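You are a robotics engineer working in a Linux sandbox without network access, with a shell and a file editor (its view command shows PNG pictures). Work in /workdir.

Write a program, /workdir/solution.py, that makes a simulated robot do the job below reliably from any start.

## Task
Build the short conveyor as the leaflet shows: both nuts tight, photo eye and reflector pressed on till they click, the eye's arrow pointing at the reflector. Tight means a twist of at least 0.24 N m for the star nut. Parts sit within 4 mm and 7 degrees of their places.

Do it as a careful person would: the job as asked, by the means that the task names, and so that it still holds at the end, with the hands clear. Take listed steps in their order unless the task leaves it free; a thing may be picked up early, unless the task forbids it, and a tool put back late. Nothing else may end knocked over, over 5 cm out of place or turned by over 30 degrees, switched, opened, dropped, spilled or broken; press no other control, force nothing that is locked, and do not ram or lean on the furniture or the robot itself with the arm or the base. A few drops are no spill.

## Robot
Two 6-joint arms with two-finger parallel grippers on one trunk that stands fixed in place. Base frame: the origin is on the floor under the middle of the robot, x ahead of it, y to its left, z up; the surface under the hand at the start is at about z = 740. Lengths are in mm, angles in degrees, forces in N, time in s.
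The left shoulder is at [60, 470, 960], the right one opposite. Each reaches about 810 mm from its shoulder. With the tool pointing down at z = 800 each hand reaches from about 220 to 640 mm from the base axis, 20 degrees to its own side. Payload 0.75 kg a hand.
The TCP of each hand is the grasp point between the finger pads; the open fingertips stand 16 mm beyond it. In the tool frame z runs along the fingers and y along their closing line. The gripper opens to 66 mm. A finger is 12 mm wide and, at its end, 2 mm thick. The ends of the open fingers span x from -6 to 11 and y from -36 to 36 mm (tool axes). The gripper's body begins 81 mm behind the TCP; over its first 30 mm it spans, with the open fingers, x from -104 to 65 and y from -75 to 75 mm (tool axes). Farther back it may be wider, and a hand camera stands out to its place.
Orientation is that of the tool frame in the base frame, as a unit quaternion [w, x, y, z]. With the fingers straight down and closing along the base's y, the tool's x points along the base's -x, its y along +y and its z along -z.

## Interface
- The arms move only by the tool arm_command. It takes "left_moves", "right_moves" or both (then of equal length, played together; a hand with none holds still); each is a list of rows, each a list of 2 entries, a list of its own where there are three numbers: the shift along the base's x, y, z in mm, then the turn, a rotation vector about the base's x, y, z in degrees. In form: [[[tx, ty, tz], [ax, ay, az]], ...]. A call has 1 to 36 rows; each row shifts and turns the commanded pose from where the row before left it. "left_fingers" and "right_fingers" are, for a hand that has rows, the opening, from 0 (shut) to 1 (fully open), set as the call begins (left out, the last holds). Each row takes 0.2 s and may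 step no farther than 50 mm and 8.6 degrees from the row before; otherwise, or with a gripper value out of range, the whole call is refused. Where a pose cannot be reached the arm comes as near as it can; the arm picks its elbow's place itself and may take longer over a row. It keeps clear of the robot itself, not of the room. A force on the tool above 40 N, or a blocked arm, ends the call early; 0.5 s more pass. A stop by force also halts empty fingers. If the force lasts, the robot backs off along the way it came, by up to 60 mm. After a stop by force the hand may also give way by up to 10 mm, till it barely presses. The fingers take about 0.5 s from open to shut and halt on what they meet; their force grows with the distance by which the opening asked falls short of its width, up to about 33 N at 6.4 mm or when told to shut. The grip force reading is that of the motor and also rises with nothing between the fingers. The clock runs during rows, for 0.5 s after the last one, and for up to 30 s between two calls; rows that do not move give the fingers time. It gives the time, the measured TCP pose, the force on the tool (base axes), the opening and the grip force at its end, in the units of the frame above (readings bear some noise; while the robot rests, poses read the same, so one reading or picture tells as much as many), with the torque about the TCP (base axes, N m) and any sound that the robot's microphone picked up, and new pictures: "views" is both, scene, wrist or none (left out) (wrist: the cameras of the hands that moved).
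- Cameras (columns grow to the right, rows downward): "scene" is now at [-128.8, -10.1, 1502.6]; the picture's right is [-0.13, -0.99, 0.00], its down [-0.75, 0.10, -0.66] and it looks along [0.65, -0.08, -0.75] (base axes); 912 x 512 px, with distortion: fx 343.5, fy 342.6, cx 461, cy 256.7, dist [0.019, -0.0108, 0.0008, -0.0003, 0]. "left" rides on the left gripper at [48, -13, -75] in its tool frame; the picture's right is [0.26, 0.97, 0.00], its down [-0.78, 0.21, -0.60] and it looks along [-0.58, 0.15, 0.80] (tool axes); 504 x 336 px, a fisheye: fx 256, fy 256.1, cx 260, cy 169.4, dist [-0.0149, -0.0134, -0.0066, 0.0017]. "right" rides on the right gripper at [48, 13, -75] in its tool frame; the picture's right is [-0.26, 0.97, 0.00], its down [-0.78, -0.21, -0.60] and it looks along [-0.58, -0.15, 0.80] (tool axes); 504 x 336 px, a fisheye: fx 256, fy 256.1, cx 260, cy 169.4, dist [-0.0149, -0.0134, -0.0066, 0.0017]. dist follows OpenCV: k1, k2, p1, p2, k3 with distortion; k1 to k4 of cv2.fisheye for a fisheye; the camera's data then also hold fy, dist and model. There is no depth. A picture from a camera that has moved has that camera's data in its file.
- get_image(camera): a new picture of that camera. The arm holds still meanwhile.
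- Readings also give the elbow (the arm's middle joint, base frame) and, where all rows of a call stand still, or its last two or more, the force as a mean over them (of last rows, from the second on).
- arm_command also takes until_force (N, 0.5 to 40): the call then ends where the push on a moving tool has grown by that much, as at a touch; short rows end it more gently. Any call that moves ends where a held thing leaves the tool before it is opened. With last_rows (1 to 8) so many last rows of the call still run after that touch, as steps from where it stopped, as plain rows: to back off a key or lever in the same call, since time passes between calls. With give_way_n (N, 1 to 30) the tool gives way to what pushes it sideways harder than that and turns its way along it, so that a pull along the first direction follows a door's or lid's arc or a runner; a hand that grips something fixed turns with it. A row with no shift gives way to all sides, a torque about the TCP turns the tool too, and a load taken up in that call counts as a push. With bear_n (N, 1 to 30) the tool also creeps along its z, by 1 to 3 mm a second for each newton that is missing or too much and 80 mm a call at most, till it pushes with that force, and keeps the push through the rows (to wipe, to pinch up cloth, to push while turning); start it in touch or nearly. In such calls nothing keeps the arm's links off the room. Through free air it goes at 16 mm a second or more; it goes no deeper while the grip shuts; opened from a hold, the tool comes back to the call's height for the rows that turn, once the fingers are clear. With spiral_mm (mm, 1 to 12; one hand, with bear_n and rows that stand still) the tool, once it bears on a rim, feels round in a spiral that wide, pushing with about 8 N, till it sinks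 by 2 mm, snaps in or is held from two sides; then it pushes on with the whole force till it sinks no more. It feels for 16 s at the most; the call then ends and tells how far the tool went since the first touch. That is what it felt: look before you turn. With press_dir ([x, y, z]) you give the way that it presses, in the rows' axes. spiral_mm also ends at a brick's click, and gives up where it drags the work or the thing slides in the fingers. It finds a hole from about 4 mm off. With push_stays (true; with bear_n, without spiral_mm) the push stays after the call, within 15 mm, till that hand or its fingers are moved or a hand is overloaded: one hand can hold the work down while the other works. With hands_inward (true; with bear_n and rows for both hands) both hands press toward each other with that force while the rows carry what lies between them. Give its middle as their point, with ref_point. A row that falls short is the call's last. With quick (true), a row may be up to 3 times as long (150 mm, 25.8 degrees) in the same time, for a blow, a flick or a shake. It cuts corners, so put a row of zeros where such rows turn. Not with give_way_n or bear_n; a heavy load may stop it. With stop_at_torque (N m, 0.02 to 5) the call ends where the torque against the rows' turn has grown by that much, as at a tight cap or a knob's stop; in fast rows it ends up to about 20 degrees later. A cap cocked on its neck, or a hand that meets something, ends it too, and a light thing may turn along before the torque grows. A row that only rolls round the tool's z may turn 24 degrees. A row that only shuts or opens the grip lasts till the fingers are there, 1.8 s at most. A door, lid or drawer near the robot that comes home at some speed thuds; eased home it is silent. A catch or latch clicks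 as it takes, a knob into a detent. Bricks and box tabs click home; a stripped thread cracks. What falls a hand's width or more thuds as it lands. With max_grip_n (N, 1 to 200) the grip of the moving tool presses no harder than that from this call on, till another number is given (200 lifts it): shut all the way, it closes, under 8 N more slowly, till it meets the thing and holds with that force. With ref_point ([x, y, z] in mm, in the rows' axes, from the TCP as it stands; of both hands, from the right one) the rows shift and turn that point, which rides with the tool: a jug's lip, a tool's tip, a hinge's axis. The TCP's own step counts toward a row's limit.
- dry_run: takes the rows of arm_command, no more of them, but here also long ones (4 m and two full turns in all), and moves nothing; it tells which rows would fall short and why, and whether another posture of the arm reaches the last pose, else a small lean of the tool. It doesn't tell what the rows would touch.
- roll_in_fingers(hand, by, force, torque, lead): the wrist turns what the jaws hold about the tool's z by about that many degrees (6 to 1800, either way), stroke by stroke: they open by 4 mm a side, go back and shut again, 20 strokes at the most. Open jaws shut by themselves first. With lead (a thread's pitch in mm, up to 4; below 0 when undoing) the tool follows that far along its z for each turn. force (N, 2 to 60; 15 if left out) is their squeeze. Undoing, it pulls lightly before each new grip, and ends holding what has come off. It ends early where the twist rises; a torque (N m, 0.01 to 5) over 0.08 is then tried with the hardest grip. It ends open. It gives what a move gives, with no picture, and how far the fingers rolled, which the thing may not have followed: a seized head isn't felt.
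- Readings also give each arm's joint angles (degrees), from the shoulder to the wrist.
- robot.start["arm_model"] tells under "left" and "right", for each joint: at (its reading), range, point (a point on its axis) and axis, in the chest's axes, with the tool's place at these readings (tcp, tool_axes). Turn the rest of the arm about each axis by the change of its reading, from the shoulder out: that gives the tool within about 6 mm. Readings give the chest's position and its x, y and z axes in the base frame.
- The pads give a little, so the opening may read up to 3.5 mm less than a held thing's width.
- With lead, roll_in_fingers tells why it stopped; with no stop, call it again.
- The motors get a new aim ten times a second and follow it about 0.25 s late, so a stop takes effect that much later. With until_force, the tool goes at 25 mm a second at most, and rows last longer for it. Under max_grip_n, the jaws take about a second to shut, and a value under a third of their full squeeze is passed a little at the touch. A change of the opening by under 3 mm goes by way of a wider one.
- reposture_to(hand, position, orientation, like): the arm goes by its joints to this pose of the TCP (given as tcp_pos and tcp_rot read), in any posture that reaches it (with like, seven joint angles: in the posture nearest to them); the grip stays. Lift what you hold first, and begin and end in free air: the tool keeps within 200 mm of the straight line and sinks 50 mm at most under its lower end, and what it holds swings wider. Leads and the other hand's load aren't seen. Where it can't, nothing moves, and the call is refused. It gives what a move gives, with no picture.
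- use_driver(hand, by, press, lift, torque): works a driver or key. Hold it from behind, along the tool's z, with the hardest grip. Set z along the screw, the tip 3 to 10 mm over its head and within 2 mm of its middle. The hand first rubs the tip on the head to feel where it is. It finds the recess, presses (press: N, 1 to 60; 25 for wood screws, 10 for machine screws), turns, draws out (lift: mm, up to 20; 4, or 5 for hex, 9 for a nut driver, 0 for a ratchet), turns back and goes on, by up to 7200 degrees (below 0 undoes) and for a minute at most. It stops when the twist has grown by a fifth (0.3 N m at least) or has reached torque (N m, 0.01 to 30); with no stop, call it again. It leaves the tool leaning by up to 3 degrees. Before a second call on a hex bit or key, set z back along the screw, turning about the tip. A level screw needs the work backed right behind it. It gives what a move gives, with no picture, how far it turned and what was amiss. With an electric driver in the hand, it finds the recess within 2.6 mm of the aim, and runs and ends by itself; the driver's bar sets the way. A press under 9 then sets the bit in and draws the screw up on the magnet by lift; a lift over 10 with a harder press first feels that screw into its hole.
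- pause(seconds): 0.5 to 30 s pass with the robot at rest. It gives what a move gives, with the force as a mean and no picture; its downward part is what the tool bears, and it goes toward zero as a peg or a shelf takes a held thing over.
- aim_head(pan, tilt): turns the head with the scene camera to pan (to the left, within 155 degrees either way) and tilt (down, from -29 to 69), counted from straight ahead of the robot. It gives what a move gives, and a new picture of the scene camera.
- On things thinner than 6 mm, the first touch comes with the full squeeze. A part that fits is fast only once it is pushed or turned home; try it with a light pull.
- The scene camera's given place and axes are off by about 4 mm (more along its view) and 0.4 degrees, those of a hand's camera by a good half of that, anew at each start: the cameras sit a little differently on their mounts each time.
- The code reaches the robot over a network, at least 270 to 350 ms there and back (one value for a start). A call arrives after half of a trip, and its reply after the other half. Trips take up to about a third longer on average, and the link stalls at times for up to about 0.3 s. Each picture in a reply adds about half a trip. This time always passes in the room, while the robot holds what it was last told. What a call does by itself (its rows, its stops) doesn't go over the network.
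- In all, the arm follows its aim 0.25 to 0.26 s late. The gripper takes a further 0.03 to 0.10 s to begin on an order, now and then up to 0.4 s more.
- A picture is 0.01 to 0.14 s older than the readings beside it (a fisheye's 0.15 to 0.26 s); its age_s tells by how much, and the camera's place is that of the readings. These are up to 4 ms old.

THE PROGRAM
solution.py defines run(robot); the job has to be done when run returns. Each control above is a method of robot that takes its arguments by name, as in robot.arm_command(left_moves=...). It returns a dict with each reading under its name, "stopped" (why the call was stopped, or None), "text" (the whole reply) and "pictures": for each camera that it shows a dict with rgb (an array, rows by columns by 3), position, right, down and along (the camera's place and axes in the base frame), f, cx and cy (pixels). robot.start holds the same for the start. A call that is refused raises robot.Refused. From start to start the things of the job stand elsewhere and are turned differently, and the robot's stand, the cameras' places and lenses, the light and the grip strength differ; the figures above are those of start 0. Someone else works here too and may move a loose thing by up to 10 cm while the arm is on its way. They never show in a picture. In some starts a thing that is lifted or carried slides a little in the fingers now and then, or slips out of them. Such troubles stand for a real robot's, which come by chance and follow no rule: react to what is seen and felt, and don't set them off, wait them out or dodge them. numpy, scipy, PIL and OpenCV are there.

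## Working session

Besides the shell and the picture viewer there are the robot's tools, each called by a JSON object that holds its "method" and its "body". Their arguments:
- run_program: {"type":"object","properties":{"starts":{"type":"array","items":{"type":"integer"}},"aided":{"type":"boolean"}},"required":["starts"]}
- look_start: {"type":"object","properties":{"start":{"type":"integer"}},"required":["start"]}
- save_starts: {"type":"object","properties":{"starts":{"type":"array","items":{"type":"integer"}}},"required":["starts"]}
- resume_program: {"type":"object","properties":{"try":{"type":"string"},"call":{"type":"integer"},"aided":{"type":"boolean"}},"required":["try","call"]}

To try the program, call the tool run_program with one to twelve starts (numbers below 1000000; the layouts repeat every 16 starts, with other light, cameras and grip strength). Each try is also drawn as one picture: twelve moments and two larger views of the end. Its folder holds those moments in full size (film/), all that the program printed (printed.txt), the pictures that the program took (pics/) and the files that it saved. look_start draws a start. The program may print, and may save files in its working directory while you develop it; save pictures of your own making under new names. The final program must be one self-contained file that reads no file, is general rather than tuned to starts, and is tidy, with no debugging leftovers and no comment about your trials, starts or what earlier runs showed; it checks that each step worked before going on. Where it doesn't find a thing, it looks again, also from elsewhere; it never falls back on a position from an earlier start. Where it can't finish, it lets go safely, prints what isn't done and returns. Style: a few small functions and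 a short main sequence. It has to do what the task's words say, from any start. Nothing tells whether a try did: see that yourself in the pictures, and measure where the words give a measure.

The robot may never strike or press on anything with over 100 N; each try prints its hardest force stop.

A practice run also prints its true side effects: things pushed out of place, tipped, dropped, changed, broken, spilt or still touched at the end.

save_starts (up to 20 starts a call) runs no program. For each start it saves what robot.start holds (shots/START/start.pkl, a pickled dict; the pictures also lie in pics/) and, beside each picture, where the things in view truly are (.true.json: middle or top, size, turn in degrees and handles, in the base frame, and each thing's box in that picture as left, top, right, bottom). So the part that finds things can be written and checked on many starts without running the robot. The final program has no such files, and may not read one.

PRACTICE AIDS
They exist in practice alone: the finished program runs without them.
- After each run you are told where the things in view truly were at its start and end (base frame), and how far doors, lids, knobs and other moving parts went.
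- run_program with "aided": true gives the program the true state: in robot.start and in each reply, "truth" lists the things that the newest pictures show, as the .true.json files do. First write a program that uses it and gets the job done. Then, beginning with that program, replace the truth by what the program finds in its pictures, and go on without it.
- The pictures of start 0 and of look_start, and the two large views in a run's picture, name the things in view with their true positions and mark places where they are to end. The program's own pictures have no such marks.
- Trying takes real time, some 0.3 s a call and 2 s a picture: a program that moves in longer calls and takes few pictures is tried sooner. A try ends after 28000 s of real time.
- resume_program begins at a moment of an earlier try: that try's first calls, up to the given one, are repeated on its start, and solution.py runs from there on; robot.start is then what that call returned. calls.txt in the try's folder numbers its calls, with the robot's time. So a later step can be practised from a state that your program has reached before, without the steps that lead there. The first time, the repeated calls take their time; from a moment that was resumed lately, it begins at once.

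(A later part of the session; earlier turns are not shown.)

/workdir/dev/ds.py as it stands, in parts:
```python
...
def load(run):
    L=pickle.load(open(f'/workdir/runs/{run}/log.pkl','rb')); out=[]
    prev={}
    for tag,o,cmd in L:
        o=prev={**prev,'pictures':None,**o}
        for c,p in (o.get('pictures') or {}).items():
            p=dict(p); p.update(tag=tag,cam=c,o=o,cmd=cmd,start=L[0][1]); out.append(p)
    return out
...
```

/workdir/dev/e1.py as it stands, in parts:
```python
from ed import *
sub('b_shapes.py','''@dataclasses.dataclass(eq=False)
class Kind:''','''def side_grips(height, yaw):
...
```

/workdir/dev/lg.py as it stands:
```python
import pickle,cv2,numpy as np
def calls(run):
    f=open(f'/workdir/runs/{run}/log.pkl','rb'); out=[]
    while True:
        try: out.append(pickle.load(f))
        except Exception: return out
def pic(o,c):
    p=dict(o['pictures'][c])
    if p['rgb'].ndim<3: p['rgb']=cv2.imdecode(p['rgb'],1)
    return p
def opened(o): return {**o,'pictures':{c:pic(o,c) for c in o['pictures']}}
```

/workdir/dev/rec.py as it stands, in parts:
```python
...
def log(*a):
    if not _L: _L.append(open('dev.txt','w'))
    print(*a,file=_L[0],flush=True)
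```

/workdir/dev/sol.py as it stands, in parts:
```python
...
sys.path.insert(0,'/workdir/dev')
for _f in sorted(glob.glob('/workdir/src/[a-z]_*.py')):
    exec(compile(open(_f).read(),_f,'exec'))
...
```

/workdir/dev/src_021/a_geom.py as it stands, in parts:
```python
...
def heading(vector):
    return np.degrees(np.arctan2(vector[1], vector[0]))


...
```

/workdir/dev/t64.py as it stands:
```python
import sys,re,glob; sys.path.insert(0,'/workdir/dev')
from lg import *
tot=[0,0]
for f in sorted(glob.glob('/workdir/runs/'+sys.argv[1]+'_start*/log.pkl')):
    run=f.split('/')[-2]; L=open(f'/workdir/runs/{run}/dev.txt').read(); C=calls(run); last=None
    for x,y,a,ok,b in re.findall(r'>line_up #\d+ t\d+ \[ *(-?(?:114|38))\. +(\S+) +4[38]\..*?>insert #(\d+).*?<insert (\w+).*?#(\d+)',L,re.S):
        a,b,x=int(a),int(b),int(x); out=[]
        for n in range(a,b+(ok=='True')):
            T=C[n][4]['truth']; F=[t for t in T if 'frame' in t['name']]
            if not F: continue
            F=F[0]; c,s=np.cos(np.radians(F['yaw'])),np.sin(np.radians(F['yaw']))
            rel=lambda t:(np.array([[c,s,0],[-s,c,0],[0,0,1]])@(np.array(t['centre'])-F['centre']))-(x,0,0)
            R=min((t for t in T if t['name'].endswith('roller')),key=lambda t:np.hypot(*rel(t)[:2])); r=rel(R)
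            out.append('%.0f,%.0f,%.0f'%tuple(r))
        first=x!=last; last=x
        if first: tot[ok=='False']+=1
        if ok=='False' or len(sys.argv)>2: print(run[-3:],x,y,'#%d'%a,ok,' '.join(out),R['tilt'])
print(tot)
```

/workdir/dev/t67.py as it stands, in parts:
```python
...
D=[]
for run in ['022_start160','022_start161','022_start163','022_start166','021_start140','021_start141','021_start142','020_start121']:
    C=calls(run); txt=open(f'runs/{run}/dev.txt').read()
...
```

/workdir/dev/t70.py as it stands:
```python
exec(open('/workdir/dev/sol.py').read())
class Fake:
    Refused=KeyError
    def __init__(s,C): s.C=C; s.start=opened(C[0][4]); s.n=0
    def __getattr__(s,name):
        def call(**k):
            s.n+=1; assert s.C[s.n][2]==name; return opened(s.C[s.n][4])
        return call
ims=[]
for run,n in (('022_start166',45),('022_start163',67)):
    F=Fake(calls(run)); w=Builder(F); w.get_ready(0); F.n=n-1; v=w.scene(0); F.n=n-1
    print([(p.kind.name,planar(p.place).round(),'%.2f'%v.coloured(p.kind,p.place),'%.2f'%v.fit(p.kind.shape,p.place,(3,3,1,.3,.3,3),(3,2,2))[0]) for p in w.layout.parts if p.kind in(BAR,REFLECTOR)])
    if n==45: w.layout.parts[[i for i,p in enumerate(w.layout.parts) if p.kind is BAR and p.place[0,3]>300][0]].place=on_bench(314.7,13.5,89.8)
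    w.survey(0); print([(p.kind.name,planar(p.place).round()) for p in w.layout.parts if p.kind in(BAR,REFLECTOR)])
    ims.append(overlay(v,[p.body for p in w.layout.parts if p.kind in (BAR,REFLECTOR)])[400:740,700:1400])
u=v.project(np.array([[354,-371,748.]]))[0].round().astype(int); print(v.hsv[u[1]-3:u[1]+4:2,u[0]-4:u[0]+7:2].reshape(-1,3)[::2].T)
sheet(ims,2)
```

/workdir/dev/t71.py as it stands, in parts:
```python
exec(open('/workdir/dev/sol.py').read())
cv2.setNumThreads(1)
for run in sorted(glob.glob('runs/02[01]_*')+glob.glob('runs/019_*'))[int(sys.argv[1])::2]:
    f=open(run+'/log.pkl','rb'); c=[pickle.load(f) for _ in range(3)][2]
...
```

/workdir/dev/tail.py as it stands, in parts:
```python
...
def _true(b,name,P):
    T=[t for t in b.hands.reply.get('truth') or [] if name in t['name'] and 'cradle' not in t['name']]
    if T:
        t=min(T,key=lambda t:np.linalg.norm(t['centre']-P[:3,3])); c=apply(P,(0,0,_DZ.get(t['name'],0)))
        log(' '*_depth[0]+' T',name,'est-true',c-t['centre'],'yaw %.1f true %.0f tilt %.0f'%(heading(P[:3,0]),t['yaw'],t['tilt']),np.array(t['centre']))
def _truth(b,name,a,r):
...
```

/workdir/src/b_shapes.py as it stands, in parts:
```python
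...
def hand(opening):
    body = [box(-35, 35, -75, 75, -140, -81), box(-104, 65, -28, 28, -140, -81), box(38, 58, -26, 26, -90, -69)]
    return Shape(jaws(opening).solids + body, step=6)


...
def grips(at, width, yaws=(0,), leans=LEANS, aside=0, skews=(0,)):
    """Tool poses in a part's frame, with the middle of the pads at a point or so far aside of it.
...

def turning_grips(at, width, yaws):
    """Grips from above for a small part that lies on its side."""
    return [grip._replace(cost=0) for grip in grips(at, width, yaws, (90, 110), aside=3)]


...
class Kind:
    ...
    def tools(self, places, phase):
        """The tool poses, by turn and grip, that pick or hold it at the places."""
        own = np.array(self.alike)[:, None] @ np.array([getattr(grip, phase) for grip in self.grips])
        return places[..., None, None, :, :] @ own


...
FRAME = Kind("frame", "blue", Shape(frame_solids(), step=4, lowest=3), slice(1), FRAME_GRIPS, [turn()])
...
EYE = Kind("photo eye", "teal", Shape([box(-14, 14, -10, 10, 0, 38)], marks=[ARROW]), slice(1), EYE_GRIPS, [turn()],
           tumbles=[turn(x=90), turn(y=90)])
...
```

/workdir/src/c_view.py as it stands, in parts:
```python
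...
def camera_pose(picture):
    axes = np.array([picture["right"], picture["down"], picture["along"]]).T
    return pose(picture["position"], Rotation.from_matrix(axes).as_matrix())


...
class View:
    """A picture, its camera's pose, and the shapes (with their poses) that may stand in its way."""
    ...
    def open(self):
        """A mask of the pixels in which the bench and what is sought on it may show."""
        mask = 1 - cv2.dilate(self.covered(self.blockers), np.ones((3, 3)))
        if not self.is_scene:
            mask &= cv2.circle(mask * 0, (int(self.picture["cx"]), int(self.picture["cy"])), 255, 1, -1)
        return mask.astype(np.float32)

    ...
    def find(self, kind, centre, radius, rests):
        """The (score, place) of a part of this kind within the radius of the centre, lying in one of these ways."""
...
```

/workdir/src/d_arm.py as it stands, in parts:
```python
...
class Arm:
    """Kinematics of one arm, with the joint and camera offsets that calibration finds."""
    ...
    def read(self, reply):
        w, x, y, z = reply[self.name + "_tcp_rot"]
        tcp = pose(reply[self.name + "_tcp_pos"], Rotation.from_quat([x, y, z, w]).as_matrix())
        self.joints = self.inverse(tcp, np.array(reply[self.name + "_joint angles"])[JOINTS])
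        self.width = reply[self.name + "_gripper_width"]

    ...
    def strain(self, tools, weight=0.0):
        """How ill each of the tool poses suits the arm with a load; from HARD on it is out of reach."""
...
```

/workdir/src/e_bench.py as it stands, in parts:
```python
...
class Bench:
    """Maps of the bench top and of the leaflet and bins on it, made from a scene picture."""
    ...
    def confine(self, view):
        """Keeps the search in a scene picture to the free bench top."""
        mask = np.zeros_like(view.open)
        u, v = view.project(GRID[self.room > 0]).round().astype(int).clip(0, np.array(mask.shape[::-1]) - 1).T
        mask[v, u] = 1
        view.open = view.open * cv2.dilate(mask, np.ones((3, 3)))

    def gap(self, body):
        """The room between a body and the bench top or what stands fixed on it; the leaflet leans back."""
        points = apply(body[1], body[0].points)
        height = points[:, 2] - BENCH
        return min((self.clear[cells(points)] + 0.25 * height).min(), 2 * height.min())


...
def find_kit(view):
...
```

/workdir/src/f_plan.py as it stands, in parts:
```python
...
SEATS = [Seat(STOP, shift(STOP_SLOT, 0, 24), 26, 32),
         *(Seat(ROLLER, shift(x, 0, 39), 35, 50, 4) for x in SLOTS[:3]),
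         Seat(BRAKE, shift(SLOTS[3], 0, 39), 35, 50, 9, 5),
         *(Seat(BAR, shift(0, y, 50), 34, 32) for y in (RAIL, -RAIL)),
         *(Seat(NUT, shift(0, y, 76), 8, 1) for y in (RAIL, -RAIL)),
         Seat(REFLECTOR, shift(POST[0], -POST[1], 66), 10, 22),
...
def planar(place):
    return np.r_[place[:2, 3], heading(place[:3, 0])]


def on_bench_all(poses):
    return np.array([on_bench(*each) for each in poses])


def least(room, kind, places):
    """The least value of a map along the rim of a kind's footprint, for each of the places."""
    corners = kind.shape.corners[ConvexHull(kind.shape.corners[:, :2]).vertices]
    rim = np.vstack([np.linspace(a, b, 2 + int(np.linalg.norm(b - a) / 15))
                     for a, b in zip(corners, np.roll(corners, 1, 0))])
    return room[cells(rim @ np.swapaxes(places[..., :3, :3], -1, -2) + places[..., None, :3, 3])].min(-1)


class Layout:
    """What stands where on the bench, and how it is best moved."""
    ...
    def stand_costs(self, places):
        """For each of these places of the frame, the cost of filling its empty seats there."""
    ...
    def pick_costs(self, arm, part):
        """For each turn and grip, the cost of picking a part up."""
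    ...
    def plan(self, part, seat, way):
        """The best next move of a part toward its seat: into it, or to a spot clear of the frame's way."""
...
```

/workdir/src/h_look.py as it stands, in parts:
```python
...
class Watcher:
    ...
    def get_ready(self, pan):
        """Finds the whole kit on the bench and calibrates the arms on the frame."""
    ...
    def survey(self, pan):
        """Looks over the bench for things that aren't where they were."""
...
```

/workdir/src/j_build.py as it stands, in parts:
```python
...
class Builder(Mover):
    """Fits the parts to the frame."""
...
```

```bash
cd /workdir && cat > dev/t72.py <<'EOF'
exec(open('/workdir/dev/t70.py').read().split('ims=[]')[0])
for run,n,m in (('023_start163',145,146),('023_start166',248,249)):
    F=Fake(calls(run)); w=Builder(F); w.get_ready(0); n=max(c[0] for c in F.C[:n+3] if c[2]=='aim_head'); F.n=n-1; w.survey(0); lay=w.layout
    eye=[p for p in lay.parts if p.kind is EYE][0]; f=sorted(x for x in glob.glob(f'runs/{run}/ov/*_0.pkl') if int(x[-10:-6])>n)[0]
    eye.place=pickle.load(open(f,'rb'))[2]; arm=w.hands.right
    for k in range(2):
        T=EYE.tools(eye.place,'pick')[0]; c=lay.pick_costs(arm,eye)[0]; g=c[:44].argmin()
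        print(run,eye.place[:3,3],'top %.0f'%heading(eye.place[:3,2]),'g',g,'%.1f'%c[g],'strain %.1f'%arm.strain(T[g]),'gap %.1f'%lay.gap((hand(44),T[g]),eye),EYE.grips[g].cost)
        pl=lay.plan(eye,SEATS[10],[lay.stand]*2); print('  ',round(pl.cost,1),pl.grip,pl.spot[:3,3],pl.spot[2,2].round(1)); eye.place=pl.spot
        if not eye.toppled: break
EOF
python3 dev/t72.py
```

```text
023_start163 [ 549.31 -461.42  748.62] top -98 g 35 30.7 strain 8.6 gap -6.8 2.0
   31.0 54 [ 401.44 -487.46  748.62] -0.0
023_start163 [ 401.44 -487.46  748.62] top 22 g 30 30.6 strain 10.6 gap -73.3 0.0
   30.7 54 [ 462.54 -461.44  748.62] -0.0
023_start166 [ 382.63 -345.96  749.11] top 56 g 34 30.5 strain 7.6 gap -5.7 2.8
   30.7 54 [ 383.76 -346.54  749.11] 0.0
023_start166 [ 383.76 -346.54  749.11] top 56 g 34 30.4 strain 7.5 gap -5.7 2.8
   30.7 54 [ 383.76 -346.54  749.11] 0.0
```

```bash
cd /workdir && cat > /tmp/e.py <<'EOF'
def sub(f,a,b,n=1):
    f='/workdir/src/'+f; s=open(f).read(); assert s.count(a)==n,(f,a,s.count(a)); open(f,'w').write(s.replace(a,b))
sub('b_shapes.py','grips(at, width, yaws, (90, 110), aside=3)','grips(at, width, yaws, (55, 90, 110), aside=4)')
sub('b_shapes.py','Grips from above for a small part that lies on its side.','Grips that keep the fingertips off the bench when a small part lies on its side.')
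sub('b_shapes.py','turning_grips','shallow_grips',4)
EOF
python3 /tmp/e.py && python3 dev/t72.py | grep "^  "; python3 dev/t66.py | head -32 | awk '/^  /{printf "%s/%s ",$1,$3; next}{printf "| "}'; echo; grep -h -B3 "limit at" runs/023_start1{71,73,80}/dev.txt | grep -vE "^ *!|^--" | sed -E 's/ +/ /g' | cut -c1-130 | head -16; python3 dev/t64.py 023 | tail -1; ./mk.sh final; awk 'length>120{print FILENAME": "FNR}' src/*.py
```

```text
   10.4 59 [ 470. -480.  740.] 1.0
   11.0 59 [ 420. -330.  740.] 1.0
| 13.1/g23 | 13.0/g23 | 13.1/g23 | 30.7/g30 13.0/g23 | 9.9/g65 | 9.7/g65 | 9.9/g65 | 30.3/g57 9.9/g65 | 9.2/g47 | 23.5/g52 | 30.1/g51 9.5/g47 | 11.0/g47 | | | | | 
 >lower #471 t1127 [ 382.9 -50.7 845.6 -140.6 0.7]
 <lower True
 <work_in True
 ~ #472 the right tool went since the first touch: [0.9, 0.5, -1.5] | stopped in row 4 (right hand): the force on the tool passed 
 . #197 z77 err [-0.5 1.5 -0.1 -0.3 -0.1 0.2] F [3. 3. 5.] w 43.8 Mz 0.06 
 . #198 z59 err [-1.1 1.3 0. 0.2 0.1 0.1] F [2. 4. 5.] w 43.8 Mz -0.01 
 . #199 z49 err [-0.4 -0.2 -0.9 -0.1 0.1 -0.2] F [2. 4. 5.] w 43.8 Mz 0.0 
 ~ #202 stopped in row 4 (left hand): the force on the tool passed its limit at 40 N (the readings are from after the stop); the c
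 . #479 z106 err [ 0.3 -0.6 -1. -0.3 0.1 -0.1] F [1. 2. 5.] w 30.3 Mz 0.0 
 <lower True
 <work_in True
 ~ #480 the right tool went since the first touch: [-0.2, -0.3, -0.1] | stopped in row 4 (right hand): the force on the tool passe
[25, 3]
1804 solution.py
```

{"method": "run_program", "body": {"starts": [306,307,309,310,311,312,313,318,319,333]}}

```text
start 306: the program ran to its end; ended at 1603 s after 605 calls; force stops 1, the hardest at 40 N; side effects: none; picture: runs/024_start306/film.png
truly, at the start (base frame, mm): conveyor frame middle [543.0, -73.0, 782.0], turned -95.0 degrees; plain roller middle [399.0, 222.0, 769.0], turned 14.0 degrees; plain roller middle [554.0, 260.0, 769.0], turned 14.0 degrees; plain roller middle [632.0, 278.0, 769.0], turned 14.0 degrees; brake roller middle [477.0, 241.0, 769.0], turned 14.0 degrees; end stop middle [616.0, -460.0, 770.0], turned 89.0 degrees; guide bar middle [301.0, -76.0, 753.0], turned -87.0 degrees; guide bar middle [364.0, -75.0, 753.0], turned -88.0 degrees; star nut middle [482.0, -345.0, 750.0], turned -123.0 degrees; star nut middle [387.0, -388.0, 750.0], turned -104.0 degrees; photo eye middle [353.0, -310.0, 759.0], turned -64.0 degrees; reflector middle [430.0, -522.0, 762.0], turned -19.0 degrees; roller cradle middle [516.0, 250.0, 746.0], turned -76.0 degrees
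truly, at the end (base frame, mm): conveyor frame middle [382.0, 11.0, 780.0], turned -170.0 degrees; plain roller middle [494.0, 30.0, 778.0], turned 10.0 degrees; plain roller middle [419.0, 19.0, 776.0], turned 10.0 degrees; plain roller middle [344.0, 4.0, 775.0], turned -169.0 degrees; brake roller middle [270.0, -11.0, 774.0], turned -169.0 degrees; end stop middle [228.0, -17.0, 790.0], turned -170.0 degrees; guide bar middle [367.0, 91.0, 801.0], turned 10.0 degrees; guide bar middle [396.0, -70.0, 801.0], turned -170.0 degrees; star nut middle [395.0, -70.0, 824.0], turned -132.0 degrees; star nut middle [366.0, 91.0, 824.0], turned -10.0 degrees; photo eye middle [288.0, -116.0, 822.0], turned -170.0 degrees; reflector middle [250.0, 97.0, 824.0], turned -170.0 degrees

start 307: the program ran to its end; ended at 1778 s after 698 calls; force stops 0; side effects: none; picture: runs/024_start307/film.png
truly, at the start (base frame, mm): conveyor frame middle [527.0, 35.0, 782.0], turned -89.0 degrees; plain roller middle [400.0, 388.0, 769.0], turned -4.0 degrees; plain roller middle [560.0, 377.0, 769.0], turned -4.0 degrees; plain roller middle [640.0, 372.0, 769.0], turned -4.0 degrees; brake roller middle [480.0, 383.0, 769.0], turned -4.0 degrees; end stop middle [696.0, -314.0, 770.0], turned -136.0 degrees; guide bar middle [309.0, -37.0, 753.0], turned -87.0 degrees; guide bar middle [360.0, 14.0, 753.0], turned -91.0 degrees; star nut middle [368.0, -229.0, 750.0], turned 88.0 degrees; star nut middle [466.0, -290.0, 750.0], turned -156.0 degrees; photo eye middle [535.0, -234.0, 759.0], turned 68.0 degrees; reflector middle [357.0, -302.0, 762.0], turned 29.0 degrees; roller cradle middle [520.0, 380.0, 746.0], turned -94.0 degrees
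truly, at the end (base frame, mm): conveyor frame middle [368.0, 36.0, 780.0], turned -170.0 degrees; plain roller middle [480.0, 57.0, 778.0], turned 10.0 degrees; plain roller middle [405.0, 42.0, 776.0], turned 10.0 degrees; plain roller middle [331.0, 28.0, 775.0], turned -169.0 degrees; brake roller middle [256.0, 15.0, 774.0], turned -169.0 degrees; end stop middle [215.0, 8.0, 790.0], turned 10.0 degrees; guide bar middle [383.0, -45.0, 801.0], turned -170.0 degrees; guide bar middle [353.0, 117.0, 801.0], turned 10.0 degrees; star nut middle [353.0, 116.0, 824.0], turned 108.0 degrees; star nut middle [382.0, -45.0, 824.0], turned -136.0 degrees; photo eye middle [275.0, -91.0, 821.0], turned -170.0 degrees; reflector middle [236.0, 122.0, 824.0], turned 11.0 degrees

start 309: the program ran to its end; ended at 1741 s after 686 calls; force stops 0; side effects: none; picture: runs/024_start309/film.png
truly, at the start (base frame, mm): conveyor frame middle [544.0, 3.0, 782.0], turned -99.0 degrees; plain roller middle [402.0, 440.0, 769.0], turned -26.0 degrees; plain roller middle [546.0, 369.0, 769.0], turned -26.0 degrees; plain roller middle [618.0, 333.0, 769.0], turned -26.0 degrees; brake roller middle [474.0, 404.0, 769.0], turned -26.0 degrees; end stop middle [512.0, -344.0, 770.0], turned -41.0 degrees; guide bar middle [305.0, 191.0, 753.0], turned 87.0 degrees; guide bar middle [364.0, 34.0, 753.0], turned 92.0 degrees; star nut middle [317.0, -200.0, 750.0], turned -91.0 degrees; star nut middle [368.0, -199.0, 750.0], turned 171.0 degrees; photo eye middle [350.0, -288.0, 759.0], turned 16.0 degrees; reflector middle [386.0, -437.0, 762.0], turned -155.0 degrees; roller cradle middle [510.0, 387.0, 746.0], turned -116.0 degrees
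truly, at the end (base frame, mm): conveyor frame middle [371.0, 32.0, 780.0], turned -169.0 degrees; plain roller middle [483.0, 54.0, 778.0], turned 11.0 degrees; plain roller middle [408.0, 41.0, 776.0], turned 10.0 degrees; plain roller middle [334.0, 24.0, 775.0], turned 10.0 degrees; brake roller middle [259.0, 10.0, 774.0], turned -169.0 degrees; end stop middle [218.0, 3.0, 790.0], turned 11.0 degrees; guide bar middle [355.0, 112.0, 801.0], turned -169.0 degrees; guide bar middle [387.0, -48.0, 801.0], turned 11.0 degrees; star nut middle [355.0, 113.0, 824.0], turned -71.0 degrees; star nut middle [386.0, -48.0, 824.0], turned 153.0 degrees; photo eye middle [279.0, -95.0, 821.0], turned -170.0 degrees; reflector middle [238.0, 117.0, 824.0], turned -169.0 degrees
Trouble: stopped in row 9 (right hand): the held thing left the tool; the commanded pose is now the measured one

start 310: the program ran to its end; ended at 1767 s after 683 calls; force stops 1, the hardest at 40 N; side effects: none; picture: runs/024_start310/film.png
truly, at the start (base frame, mm): conveyor frame middle [470.0, 30.0, 782.0], turned -90.0 degrees; plain roller middle [317.0, 381.0, 769.0], turned -8.0 degrees; plain roller middle [476.0, 357.0, 769.0], turned -8.0 degrees; plain roller middle [555.0, 346.0, 769.0], turned -8.0 degrees; brake roller middle [396.0, 369.0, 769.0], turned -8.0 degrees; end stop middle [642.0, -82.0, 770.0], turned -174.0 degrees; guide bar middle [273.0, -68.0, 753.0], turned 91.0 degrees; guide bar middle [317.0, 11.0, 753.0], turned -90.0 degrees; star nut middle [469.0, -221.0, 750.0], turned -160.0 degrees; star nut middle [512.0, -335.0, 750.0], turned -105.0 degrees; photo eye middle [350.0, -224.0, 759.0], turned 155.0 degrees; reflector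 middle [368.0, -348.0, 762.0], turned 6.0 degrees
truly, at the end (base frame, mm): conveyor frame middle [387.0, 45.0, 782.0], turned -180.0 degrees; plain roller middle [501.0, 45.0, 778.0], turned 0.0 degrees; plain roller middle [425.0, 45.0, 778.0], turned 0.0 degrees; plain roller middle [349.0, 44.0, 778.0], turned 0.0 degrees; brake roller middle [273.0, 46.0, 778.0], turned -180.0 degrees; end stop middle [231.0, 44.0, 795.0], turned -180.0 degrees; guide bar middle [387.0, 128.0, 803.0], turned -180.0 degrees; guide bar middle [387.0, -37.0, 803.0], turned 180.0 degrees; star nut middle [387.0, 127.0, 826.0], turned -143.0 degrees; star nut middle [387.0, -37.0, 826.0], turned -79.0 degrees; photo eye middle [273.0, -63.0, 825.0], turned -180.0 degrees; reflector middle [273.0, 153.0, 828.0], turned 179.0 degrees; roller cradle middle [433.0, 364.0, 746.0], turned -98.0 degrees
Trouble: stopped in row 1 (left hand): the force on the tool passed its limit at 40 N (the readings are from after the stop); the commanded pose is now the measured one

start 311: the program ran to its end; ended at 2009 s after 756 calls; force stops 0; side effects: none; picture: runs/024_start311/film.png
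truly, at the start (base frame, mm): conveyor frame middle [542.0, 4.0, 782.0], turned -87.0 degrees; plain roller middle [454.0, 291.0, 769.0], turned 8.0 degrees; plain roller middle [612.0, 315.0, 769.0], turned 8.0 degrees; plain roller middle [692.0, 326.0, 769.0], turned 8.0 degrees; brake roller middle [533.0, 303.0, 769.0], turned 8.0 degrees; end stop middle [551.0, -223.0, 770.0], turned -91.0 degrees; guide bar middle [306.0, -33.0, 753.0], turned -85.0 degrees; guide bar middle [388.0, -16.0, 753.0], turned -89.0 degrees; star nut middle [597.0, -319.0, 750.0], turned 123.0 degrees; star nut middle [532.0, -323.0, 750.0], turned 113.0 degrees; photo eye middle [347.0, -310.0, 759.0], turned -107.0 degrees; reflector middle [359.0, -405.0, 762.0], turned -35.0 degrees; roller cradle middle [573.0, 309.0, 746.0], turned -82.0 degrees
truly, at the end (base frame, mm): conveyor frame middle [381.0, 47.0, 780.0], turned 174.0 degrees; plain roller middle [419.0, 44.0, 776.0], turned 0.0 degrees; plain roller middle [494.0, 36.0, 778.0], turned -6.0 degrees; plain roller middle [343.0, 50.0, 775.0], turned 174.0 degrees; brake roller middle [268.0, 60.0, 774.0], turned 174.0 degrees; end stop middle [226.0, 64.0, 790.0], turned -6.0 degrees; guide bar middle [373.0, -34.0, 801.0], turned 174.0 degrees; guide bar middle [390.0, 128.0, 801.0], turned -6.0 degrees; star nut middle [389.0, 129.0, 824.0], turned 151.0 degrees; star nut middle [372.0, -34.0, 824.0], turned 89.0 degrees; photo eye middle [256.0, -48.0, 821.0], turned 174.0 degrees; reflector middle [279.0, 167.0, 824.0], turned -5.0 degrees
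Trouble: the guide bar isn't where it was
Trouble: stopped in row 8 (right hand): the held thing left the tool; the commanded pose is now the measured one

start 312: the program ran to its end; ended at 1751 s after 672 calls; force stops 0; side effects: none; picture: runs/024_start312/film.png
truly, at the start (base frame, mm): conveyor frame middle [547.0, 82.0, 782.0], turned -87.0 degrees; plain roller middle [351.0, 382.0, 769.0], turned 7.0 degrees; plain roller middle [510.0, 400.0, 769.0], turned 7.0 degrees; plain roller middle [590.0, 409.0, 769.0], turned 7.0 degrees; brake roller middle [431.0, 391.0, 769.0], turned 7.0 degrees; end stop middle [507.0, -248.0, 770.0], turned -178.0 degrees; guide bar middle [303.0, 48.0, 753.0], turned -88.0 degrees; guide bar middle [356.0, 63.0, 753.0], turned -94.0 degrees; star nut middle [560.0, -210.0, 750.0], turned 127.0 degrees; star nut middle [452.0, -298.0, 750.0], turned -86.0 degrees; photo eye middle [373.0, -176.0, 759.0], turned 150.0 degrees; reflector middle [420.0, -366.0, 762.0], turned -73.0 degrees; roller cradle middle [471.0, 395.0, 746.0], turned -83.0 degrees
truly, at the end (base frame, mm): conveyor frame middle [371.0, 31.0, 780.0], turned -170.0 degrees; plain roller middle [484.0, 53.0, 778.0], turned 10.0 degrees; plain roller middle [408.0, 40.0, 776.0], turned 10.0 degrees; plain roller middle [334.0, 23.0, 775.0], turned -169.0 degrees; brake roller middle [259.0, 12.0, 774.0], turned -169.0 degrees; end stop middle [218.0, 3.0, 790.0], turned -170.0 degrees; guide bar middle [385.0, -49.0, 801.0], turned -170.0 degrees; guide bar middle [356.0, 112.0, 801.0], turned 10.0 degrees; star nut middle [356.0, 112.0, 824.0], turned -10.0 degrees; star nut middle [385.0, -49.0, 824.0], turned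 -73.0 degrees; photo eye middle [278.0, -95.0, 821.0], turned -170.0 degrees; reflector middle [239.0, 117.0, 824.0], turned 11.0 degrees; roller cradle middle [469.0, 396.0, 746.0], turned -84.0 degrees

start 313: the program ran to its end; ended at 1726 s after 671 calls; force stops 1, the hardest at 40 N; side effects: none; picture: runs/024_start313/film.png
truly, at the start (base frame, mm): conveyor frame middle [529.0, -42.0, 782.0], turned -88.0 degrees; plain roller middle [439.0, 249.0, 769.0], turned 15.0 degrees; plain roller middle [593.0, 292.0, 769.0], turned 15.0 degrees; plain roller middle [671.0, 313.0, 769.0], turned 15.0 degrees; brake roller middle [516.0, 270.0, 769.0], turned 15.0 degrees; end stop middle [559.0, -389.0, 770.0], turned 163.0 degrees; guide bar middle [314.0, -76.0, 753.0], turned -90.0 degrees; guide bar middle [371.0, -78.0, 753.0], turned -89.0 degrees; star nut middle [467.0, -297.0, 750.0], turned -167.0 degrees; star nut middle [415.0, -495.0, 750.0], turned -130.0 degrees; photo eye middle [357.0, -314.0, 759.0], turned -148.0 degrees; reflector middle [311.0, -389.0, 762.0], turned 20.0 degrees; roller cradle middle [555.0, 281.0, 746.0], turned -75.0 degrees
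truly, at the end (base frame, mm): conveyor frame middle [368.0, 30.0, 780.0], turned -180.0 degrees; plain roller middle [482.0, 29.0, 777.0], turned 0.0 degrees; plain roller middle [406.0, 30.0, 776.0], turned 0.0 degrees; plain roller middle [330.0, 30.0, 775.0], turned -179.0 degrees; brake roller middle [254.0, 30.0, 774.0], turned -180.0 degrees; end stop middle [212.0, 29.0, 790.0], turned -180.0 degrees; guide bar middle [367.0, 112.0, 801.0], turned 0.0 degrees; guide bar middle [368.0, -52.0, 801.0], turned -180.0 degrees; star nut middle [367.0, 112.0, 824.0], turned -82.0 degrees; star nut middle [368.0, -52.0, 824.0], turned -146.0 degrees; photo eye middle [254.0, -78.0, 821.0], turned -179.0 degrees; reflector middle [253.0, 138.0, 824.0], turned 180.0 degrees

start 318: the program ran to its end; ended at 1967 s after 788 calls; force stops 9, the hardest at 40 N; side effects: none; picture: runs/024_start318/film.png
truly, at the start (base frame, mm): conveyor frame middle [624.0, -51.0, 782.0], turned 88.0 degrees; plain roller middle [472.0, 258.0, 769.0], turned 11.0 degrees; plain roller middle [629.0, 289.0, 769.0], turned 11.0 degrees; plain roller middle [708.0, 305.0, 769.0], turned 11.0 degrees; brake roller middle [551.0, 273.0, 769.0], turned 11.0 degrees; end stop middle [790.0, -355.0, 770.0], turned 62.0 degrees; guide bar middle [412.0, -62.0, 753.0], turned -84.0 degrees; guide bar middle [467.0, -76.0, 753.0], turned -90.0 degrees; star nut middle [514.0, -311.0, 750.0], turned -115.0 degrees; star nut middle [572.0, -349.0, 750.0], turned 81.0 degrees; photo eye middle [451.0, -297.0, 759.0], turned -116.0 degrees; reflector middle [496.0, -492.0, 762.0], turned -144.0 degrees
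truly, at the end (base frame, mm): conveyor frame middle [403.0, 38.0, 779.0], turned -170.0 degrees; plain roller middle [515.0, 57.0, 777.0], turned 0.0 degrees; plain roller middle [440.0, 46.0, 776.0], turned 10.0 degrees; plain roller middle [365.0, 32.0, 774.0], turned -169.0 degrees; brake roller middle [291.0, 17.0, 772.0], turned -169.0 degrees; end stop middle [250.0, 10.0, 788.0], turned -170.0 degrees; guide bar middle [417.0, -43.0, 800.0], turned -170.0 degrees; guide bar middle [389.0, 118.0, 800.0], turned 10.0 degrees; star nut middle [417.0, -43.0, 823.0], turned -71.0 degrees; star nut middle [411.0, 394.0, 750.0], turned -139.0 degrees; photo eye middle [451.0, -297.0, 759.0], turned -116.0 degrees; reflector middle [388.0, 243.0, 762.0], turned -88.0 degrees
Trouble: stopped in row 23 (right hand): the arm was blocked (hand on something outside); the commanded pose is now the measured one
Trouble: stopped in row 24 (left hand): the force on the tool passed its limit at 40 N (the readings are from after the stop); the commanded pose is now the measured one
Trouble: stopped in row 16 (left hand): the force on the tool passed its limit at 40 N (the readings are from after the stop); the commanded pose is now the measured one
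Trouble: stopped in row 18 (left hand): the force on the tool passed its limit at 40 N (the readings are from after the stop); the commanded pose is now the measured one
Trouble: stopped in row 14 (left hand): the force on the tool passed its limit at 40 N (the readings are from after the stop); the commanded pose is now the measured one
Trouble: stopped in row 14 (left hand): the force on the tool passed its limit at 40 N (the readings are from after the stop); the commanded pose is now the measured one
Trouble: stopped in row 14 (left hand): the force on the tool passed its limit at 40 N (the readings are from after the stop); the commanded pose is now the measured one
Trouble: stopped in row 13 (left hand): the force on the tool passed its limit at 40 N (the readings are from after the stop); the commanded pose is now the measured one
Not done: the star nut
Not done: the reflector
Not done: the photo eye

start 319: the program ran to its end; ended at 1847 s after 698 calls; force stops 1, the hardest at 40 N; side effects: none; picture: runs/024_start319/film.png
truly, at the start (base frame, mm): conveyor frame middle [534.0, -6.0, 782.0], turned -89.0 degrees; plain roller middle [413.0, 359.0, 769.0], turned -13.0 degrees; plain roller middle [569.0, 322.0, 769.0], turned -13.0 degrees; plain roller middle [647.0, 304.0, 769.0], turned -13.0 degrees; brake roller middle [491.0, 341.0, 769.0], turned -13.0 degrees; end stop middle [477.0, -475.0, 770.0], turned 176.0 degrees; guide bar middle [309.0, 40.0, 753.0], turned -89.0 degrees; guide bar middle [370.0, -21.0, 753.0], turned -91.0 degrees; star nut middle [497.0, -230.0, 750.0], turned 112.0 degrees; star nut middle [421.0, -400.0, 750.0], turned 51.0 degrees; photo eye middle [479.0, -346.0, 759.0], turned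 -71.0 degrees; reflector middle [343.0, -380.0, 762.0], turned 177.0 degrees; roller cradle middle [530.0, 332.0, 746.0], turned -103.0 degrees
truly, at the end (base frame, mm): conveyor frame middle [385.0, 34.0, 780.0], turned -170.0 degrees; plain roller middle [497.0, 53.0, 778.0], turned 10.0 degrees; plain roller middle [421.0, 42.0, 776.0], turned 10.0 degrees; plain roller middle [348.0, 28.0, 775.0], turned 10.0 degrees; brake roller middle [272.0, 14.0, 774.0], turned -169.0 degrees; end stop middle [232.0, 5.0, 790.0], turned 10.0 degrees; guide bar middle [370.0, 114.0, 801.0], turned 10.0 degrees; guide bar middle [398.0, -47.0, 801.0], turned -170.0 degrees; star nut middle [370.0, 115.0, 824.0], turned 167.0 degrees; star nut middle [399.0, -47.0, 824.0], turned 24.0 degrees; photo eye middle [291.0, -93.0, 822.0], turned -170.0 degrees; reflector middle [253.0, 120.0, 824.0], turned 11.0 degrees
Trouble: stopped in row 19 (left hand): the held thing left the tool; the commanded pose is now the measured one

start 333: the program ran to its end; ended at 1959 s after 759 calls; force stops 1, the hardest at 40 N; side effects: cv guide1 is still touched; picture: runs/024_start333/film.png
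truly, at the start (base frame, mm): conveyor frame middle [524.0, 110.0, 782.0], turned -93.0 degrees; plain roller middle [444.0, 402.0, 769.0], turned 8.0 degrees; plain roller middle [602.0, 425.0, 769.0], turned 8.0 degrees; plain roller middle [681.0, 437.0, 769.0], turned 8.0 degrees; brake roller middle [523.0, 413.0, 769.0], turned 8.0 degrees; end stop middle [392.0, -347.0, 770.0], turned -166.0 degrees; guide bar middle [291.0, 147.0, 753.0], turned 93.0 degrees; guide bar middle [352.0, 132.0, 753.0], turned -85.0 degrees; star nut middle [625.0, -158.0, 750.0], turned -126.0 degrees; star nut middle [616.0, -286.0, 750.0], turned 131.0 degrees; photo eye middle [326.0, -97.0, 759.0], turned -76.0 degrees; reflector middle [320.0, -160.0, 762.0], turned -170.0 degrees; roller cradle middle [562.0, 419.0, 746.0], turned -82.0 degrees
truly, at the end (base frame, mm): conveyor frame middle [364.0, 35.0, 780.0], turned -169.0 degrees; plain roller middle [476.0, 56.0, 778.0], turned 10.0 degrees; plain roller middle [401.0, 41.0, 776.0], turned 11.0 degrees; plain roller middle [327.0, 27.0, 775.0], turned -169.0 degrees; brake roller middle [253.0, 12.0, 774.0], turned -168.0 degrees; end stop middle [212.0, 4.0, 790.0], turned 11.0 degrees; guide bar middle [380.0, -46.0, 801.0], turned 11.0 degrees; guide bar middle [348.0, 116.0, 800.0], turned 11.0 degrees; star nut middle [348.0, 115.0, 823.0], turned -109.0 degrees; star nut middle [379.0, -46.0, 824.0], turned 113.0 degrees; photo eye middle [272.0, -93.0, 821.0], turned -169.0 degrees; reflector middle [231.0, 119.0, 824.0], turned -168.0 degrees
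Trouble: stopped in row 2 (left hand): the force on the tool passed its limit at 40 N (the readings are from after the stop); the commanded pose is now the measured one
Trouble: stopped in row 16 (left hand): the held thing left the tool; the commanded pose is now the measured one
```

View /workdir/runs/024_start318/film.png

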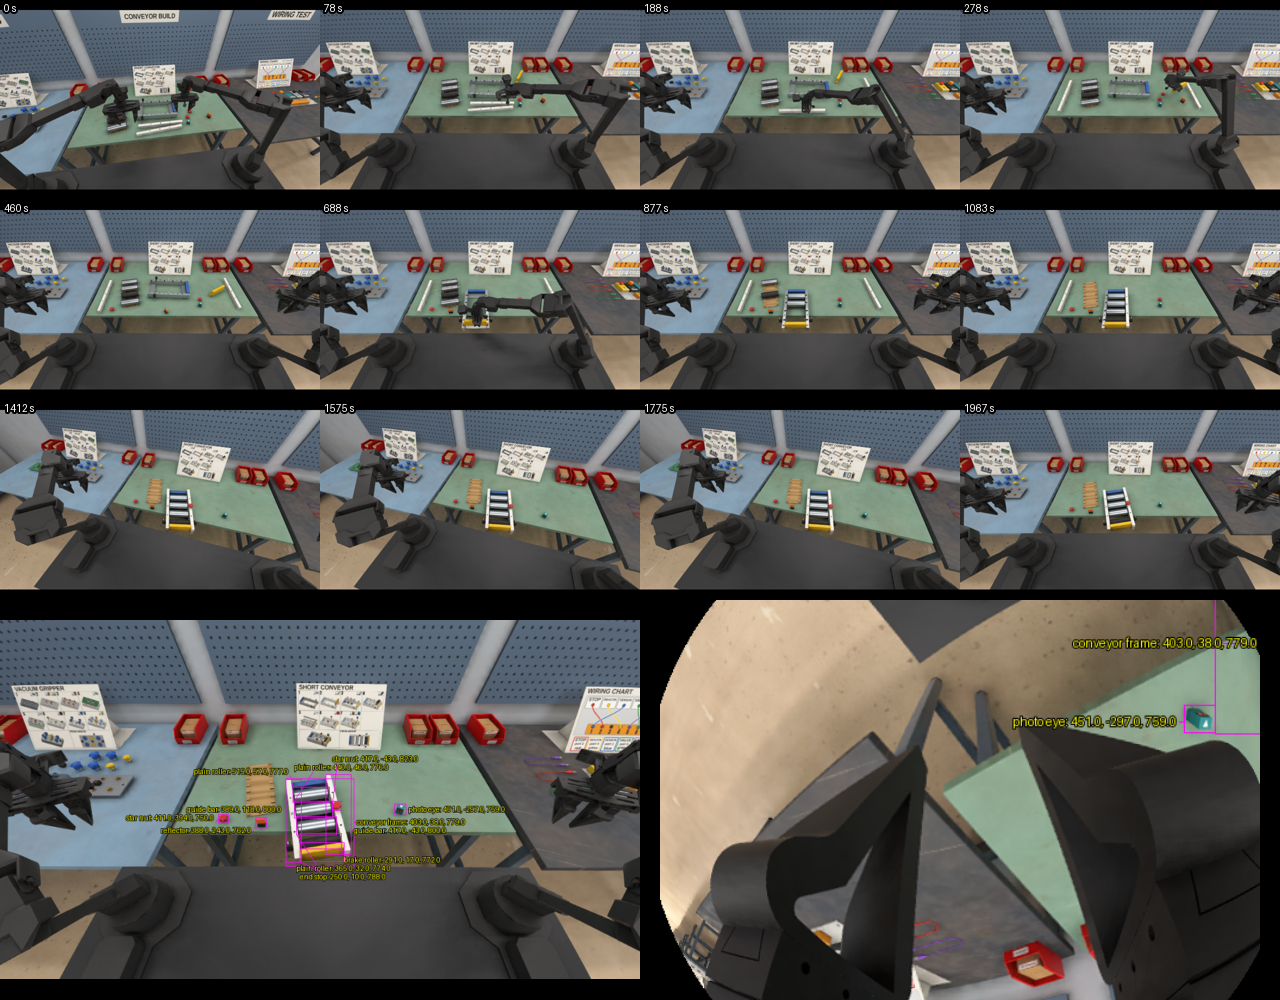

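View /workdir/runs/024_start333/film.png

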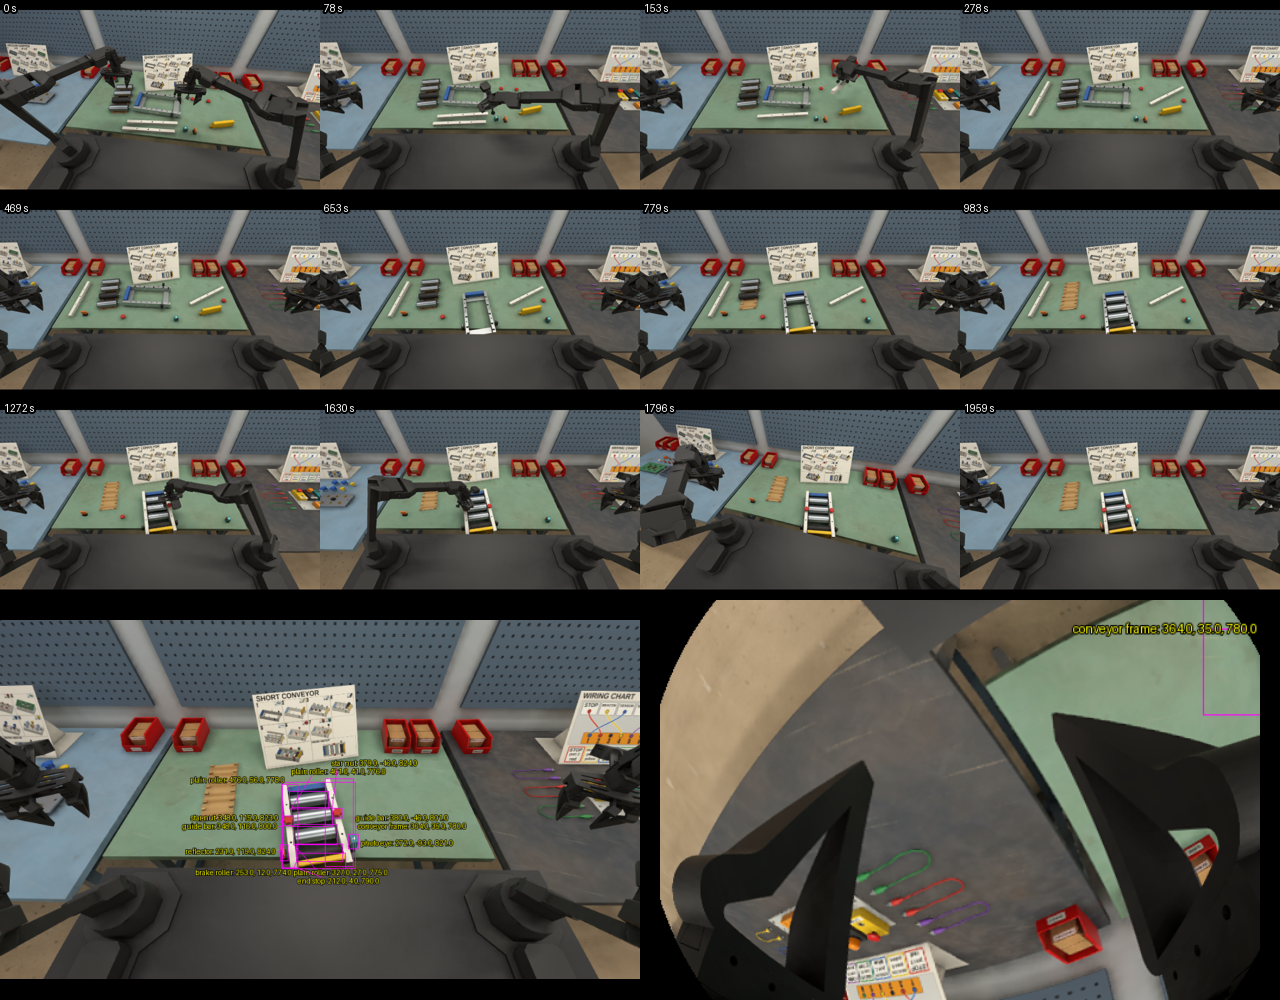

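```bash
cd /workdir; cp -r src dev/src_024; ls runs/024_start318/ runs/024_start318/film; ls runs/024_start318/pics | grep png | tail -22 | tr '\n' ' '; tail -42 runs/024_start318/calls.txt | sed 's/ s arm_command//' | tr '\n' ','; echo; cat runs/024_start318/pics/$(ls runs/024_start318/pics | grep left.json | tail -1) | tr -d ' \n' | cut -c1-500
```

```text
runs/024_start318/:
calls.txt
film
film.png
pics
printed.txt
solution.py

runs/024_start318/film:
00_0s.png
01_78s.png
02_188s.png
03_278s.png
04_460s.png
05_688s.png
06_877s.png
07_1083s.png
08_1412s.png
09_1575s.png
10_1775s.png
11_1967s.png
635_right.png 659_scene.png 661_left.png 669_right.png 685_scene.png 687_left.png 695_right.png 713_scene.png 715_left.png 722_right.png 738_scene.png 740_left.png 748_right.png 763_scene.png 765_left.png 773_right.png 790_scene.png 792_left.png 799_right.png 815_scene.png 817_left.png 825_right.png 747 1863.5,748 1864.5,749 1866.5,750 1868.0,751 1869.3,752 1870.3,753 1871.4,754 1873.3,755 1877.7,756 1879.3,757 1881.4,758 1883.5,759 1885.3,760 1886.9,761 1891.9,762 1893.7,763 1901.9,764 1903.4 s aim_head,765 1909.9,766 1911.0,767 1914.1,768 1915.8,769 1917.1,770 1918.4,771 1919.5,772 1920.8,773 1929.1,774 1930.2,775 1932.2,776 1933.7,777 1935.0,778 1936.0,779 1937.9,780 1942.5,781 1943.9,782 1946.0,783 1948.2,784 1950.1,785 1951.7,786 1956.6,787 1958.2,788 1966.4,
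{"position":[446.7,120.8,934.9],"right":[-0.3637,0.9248,0.1116],"down":[0.8555,0.2841,0.4329],"along":[0.3687,0.2529,-0.8945],"f":256.0,"cx":260.0,"cy":169.4,"fy":256.1,"dist":[-0.0149,-0.0134,-0.0066,0.0017],"model":"fisheye","age_s":0.187}
```

```bash
cd /workdir && cat > dev/t73.py <<'EOF'
exec(open('/workdir/dev/sol.py').read())
import re
R=[]
for run in sorted(glob.glob('runs/019_*')+glob.glob('runs/02[013]_*')):
    t=open(run+'/dev.txt').read(); i=t.find('>fit #')
    M=re.findall(r'T frame est-true \[([^\]]*)\].*\[([^\]]*)\]',t[i:]) if i>0 else []
    if len(M)>10:
        A=np.array([[float(x) for x in (a+' '+b).split()] for a,b in M]); R.append((int(run.split('start')[1]),A[0,3],A[-1,3],np.median(A[:,0])))
R=np.array(R); print('start%16',R[:,0].astype(int)%16); print('first',R[:,1].astype(int)); print('drift',(R[:,2]-R[:,1]).astype(int)); print('est-true',R[:,3].round().astype(int))
for run in ('023_start173','023_start170','021_start142'):
    f=open(f'runs/{run}/log.pkl','rb'); C=[pickle.load(f) for _ in range(3)]; arms=[Arm(h,opened(C[0][4])) for h in('left','right')]
    p=pic(C[2][4],'scene'); v=View(p,camera_pose(p)); b=Bench(v); b.confine(v); lay=Layout(arms,b,find_kit(v)); out=[]
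    for x in (375,385,390,395,405,425,435):
        P=on_bench_all(itertools.product([x],range(-45,76,15),(170,180,190,200))); c=lay.stand_costs(P); k=c.argmin(); out.append('%d: %.1f y%d yaw%d oh%d'%(x,c[k],P[k][1,3],planar(P[k])[2]%360+.5,-least(b.inside,FRAME,P[k])))
    print(run[-3:],' | '.join(out))
EOF
python3 dev/t73.py
```

```text
start%16 [ 4  6  7  9 11 12 14 15  2  3  6  8  8 10 11 12 13 14  0  1  2  3  7 11 15  1  2 13 14 15  5  6 10 11 12 13  0  1  4]
first [388 386 374 368 379 372 412 378 379 371 380 373 372 367 378 370 373 439 371 368 390 374 374 379 379 376 378 371 412 377 373 373 365 379 372 375 370 370 380]
drift [-1  0 -3 -3  0 -1 -1 -1 -3 -5 -1 -2 -7 -1 -3  0 -2 -2 -2 -3  0 -3 -3 -2 -2 -3 -4 -2  1 -3 -3 -1 -3 -1 -2 -2 -1 -4 -1]
est-true [-1 -1  1  4 -8  4  5 -8 -5 -2 -2  0 -1  6 -9  3  1  5  3  2 -4 -1  0 -7 -7  2 -5  1  5 -8  0 -2  6 -8  4  1  4  2 -2]
173 375: 15.3 y30 yaw190 oh64 | 385: 16.2 y45 yaw180 oh48 | 390: 16.8 y45 yaw180 oh40 | 395: 17.7 y45 yaw180 oh36 | 405: 19.8 y60 yaw180 oh24 | 425: 24.5 y60 yaw180 oh8 | 435: 28.5 y45 yaw190 oh4
170 375: 15.4 y30 yaw190 oh68 | 385: 16.3 y45 yaw180 oh48 | 390: 16.8 y45 yaw180 oh40 | 395: 17.7 y45 yaw180 oh36 | 405: 19.8 y60 yaw180 oh24 | 425: 24.6 y60 yaw180 oh8 | 435: 28.7 y45 yaw190 oh8
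142 375: 113.8 y30 yaw180 oh144 | 385: 94.0 y45 yaw180 oh136 | 390: 76.3 y45 yaw180 oh128 | 395: 69.1 y45 yaw180 oh124 | 405: 51.3 y45 yaw180 oh112 | 425: 39.7 y60 yaw180 oh96 | 435: 36.8 y60 yaw180 oh84
```

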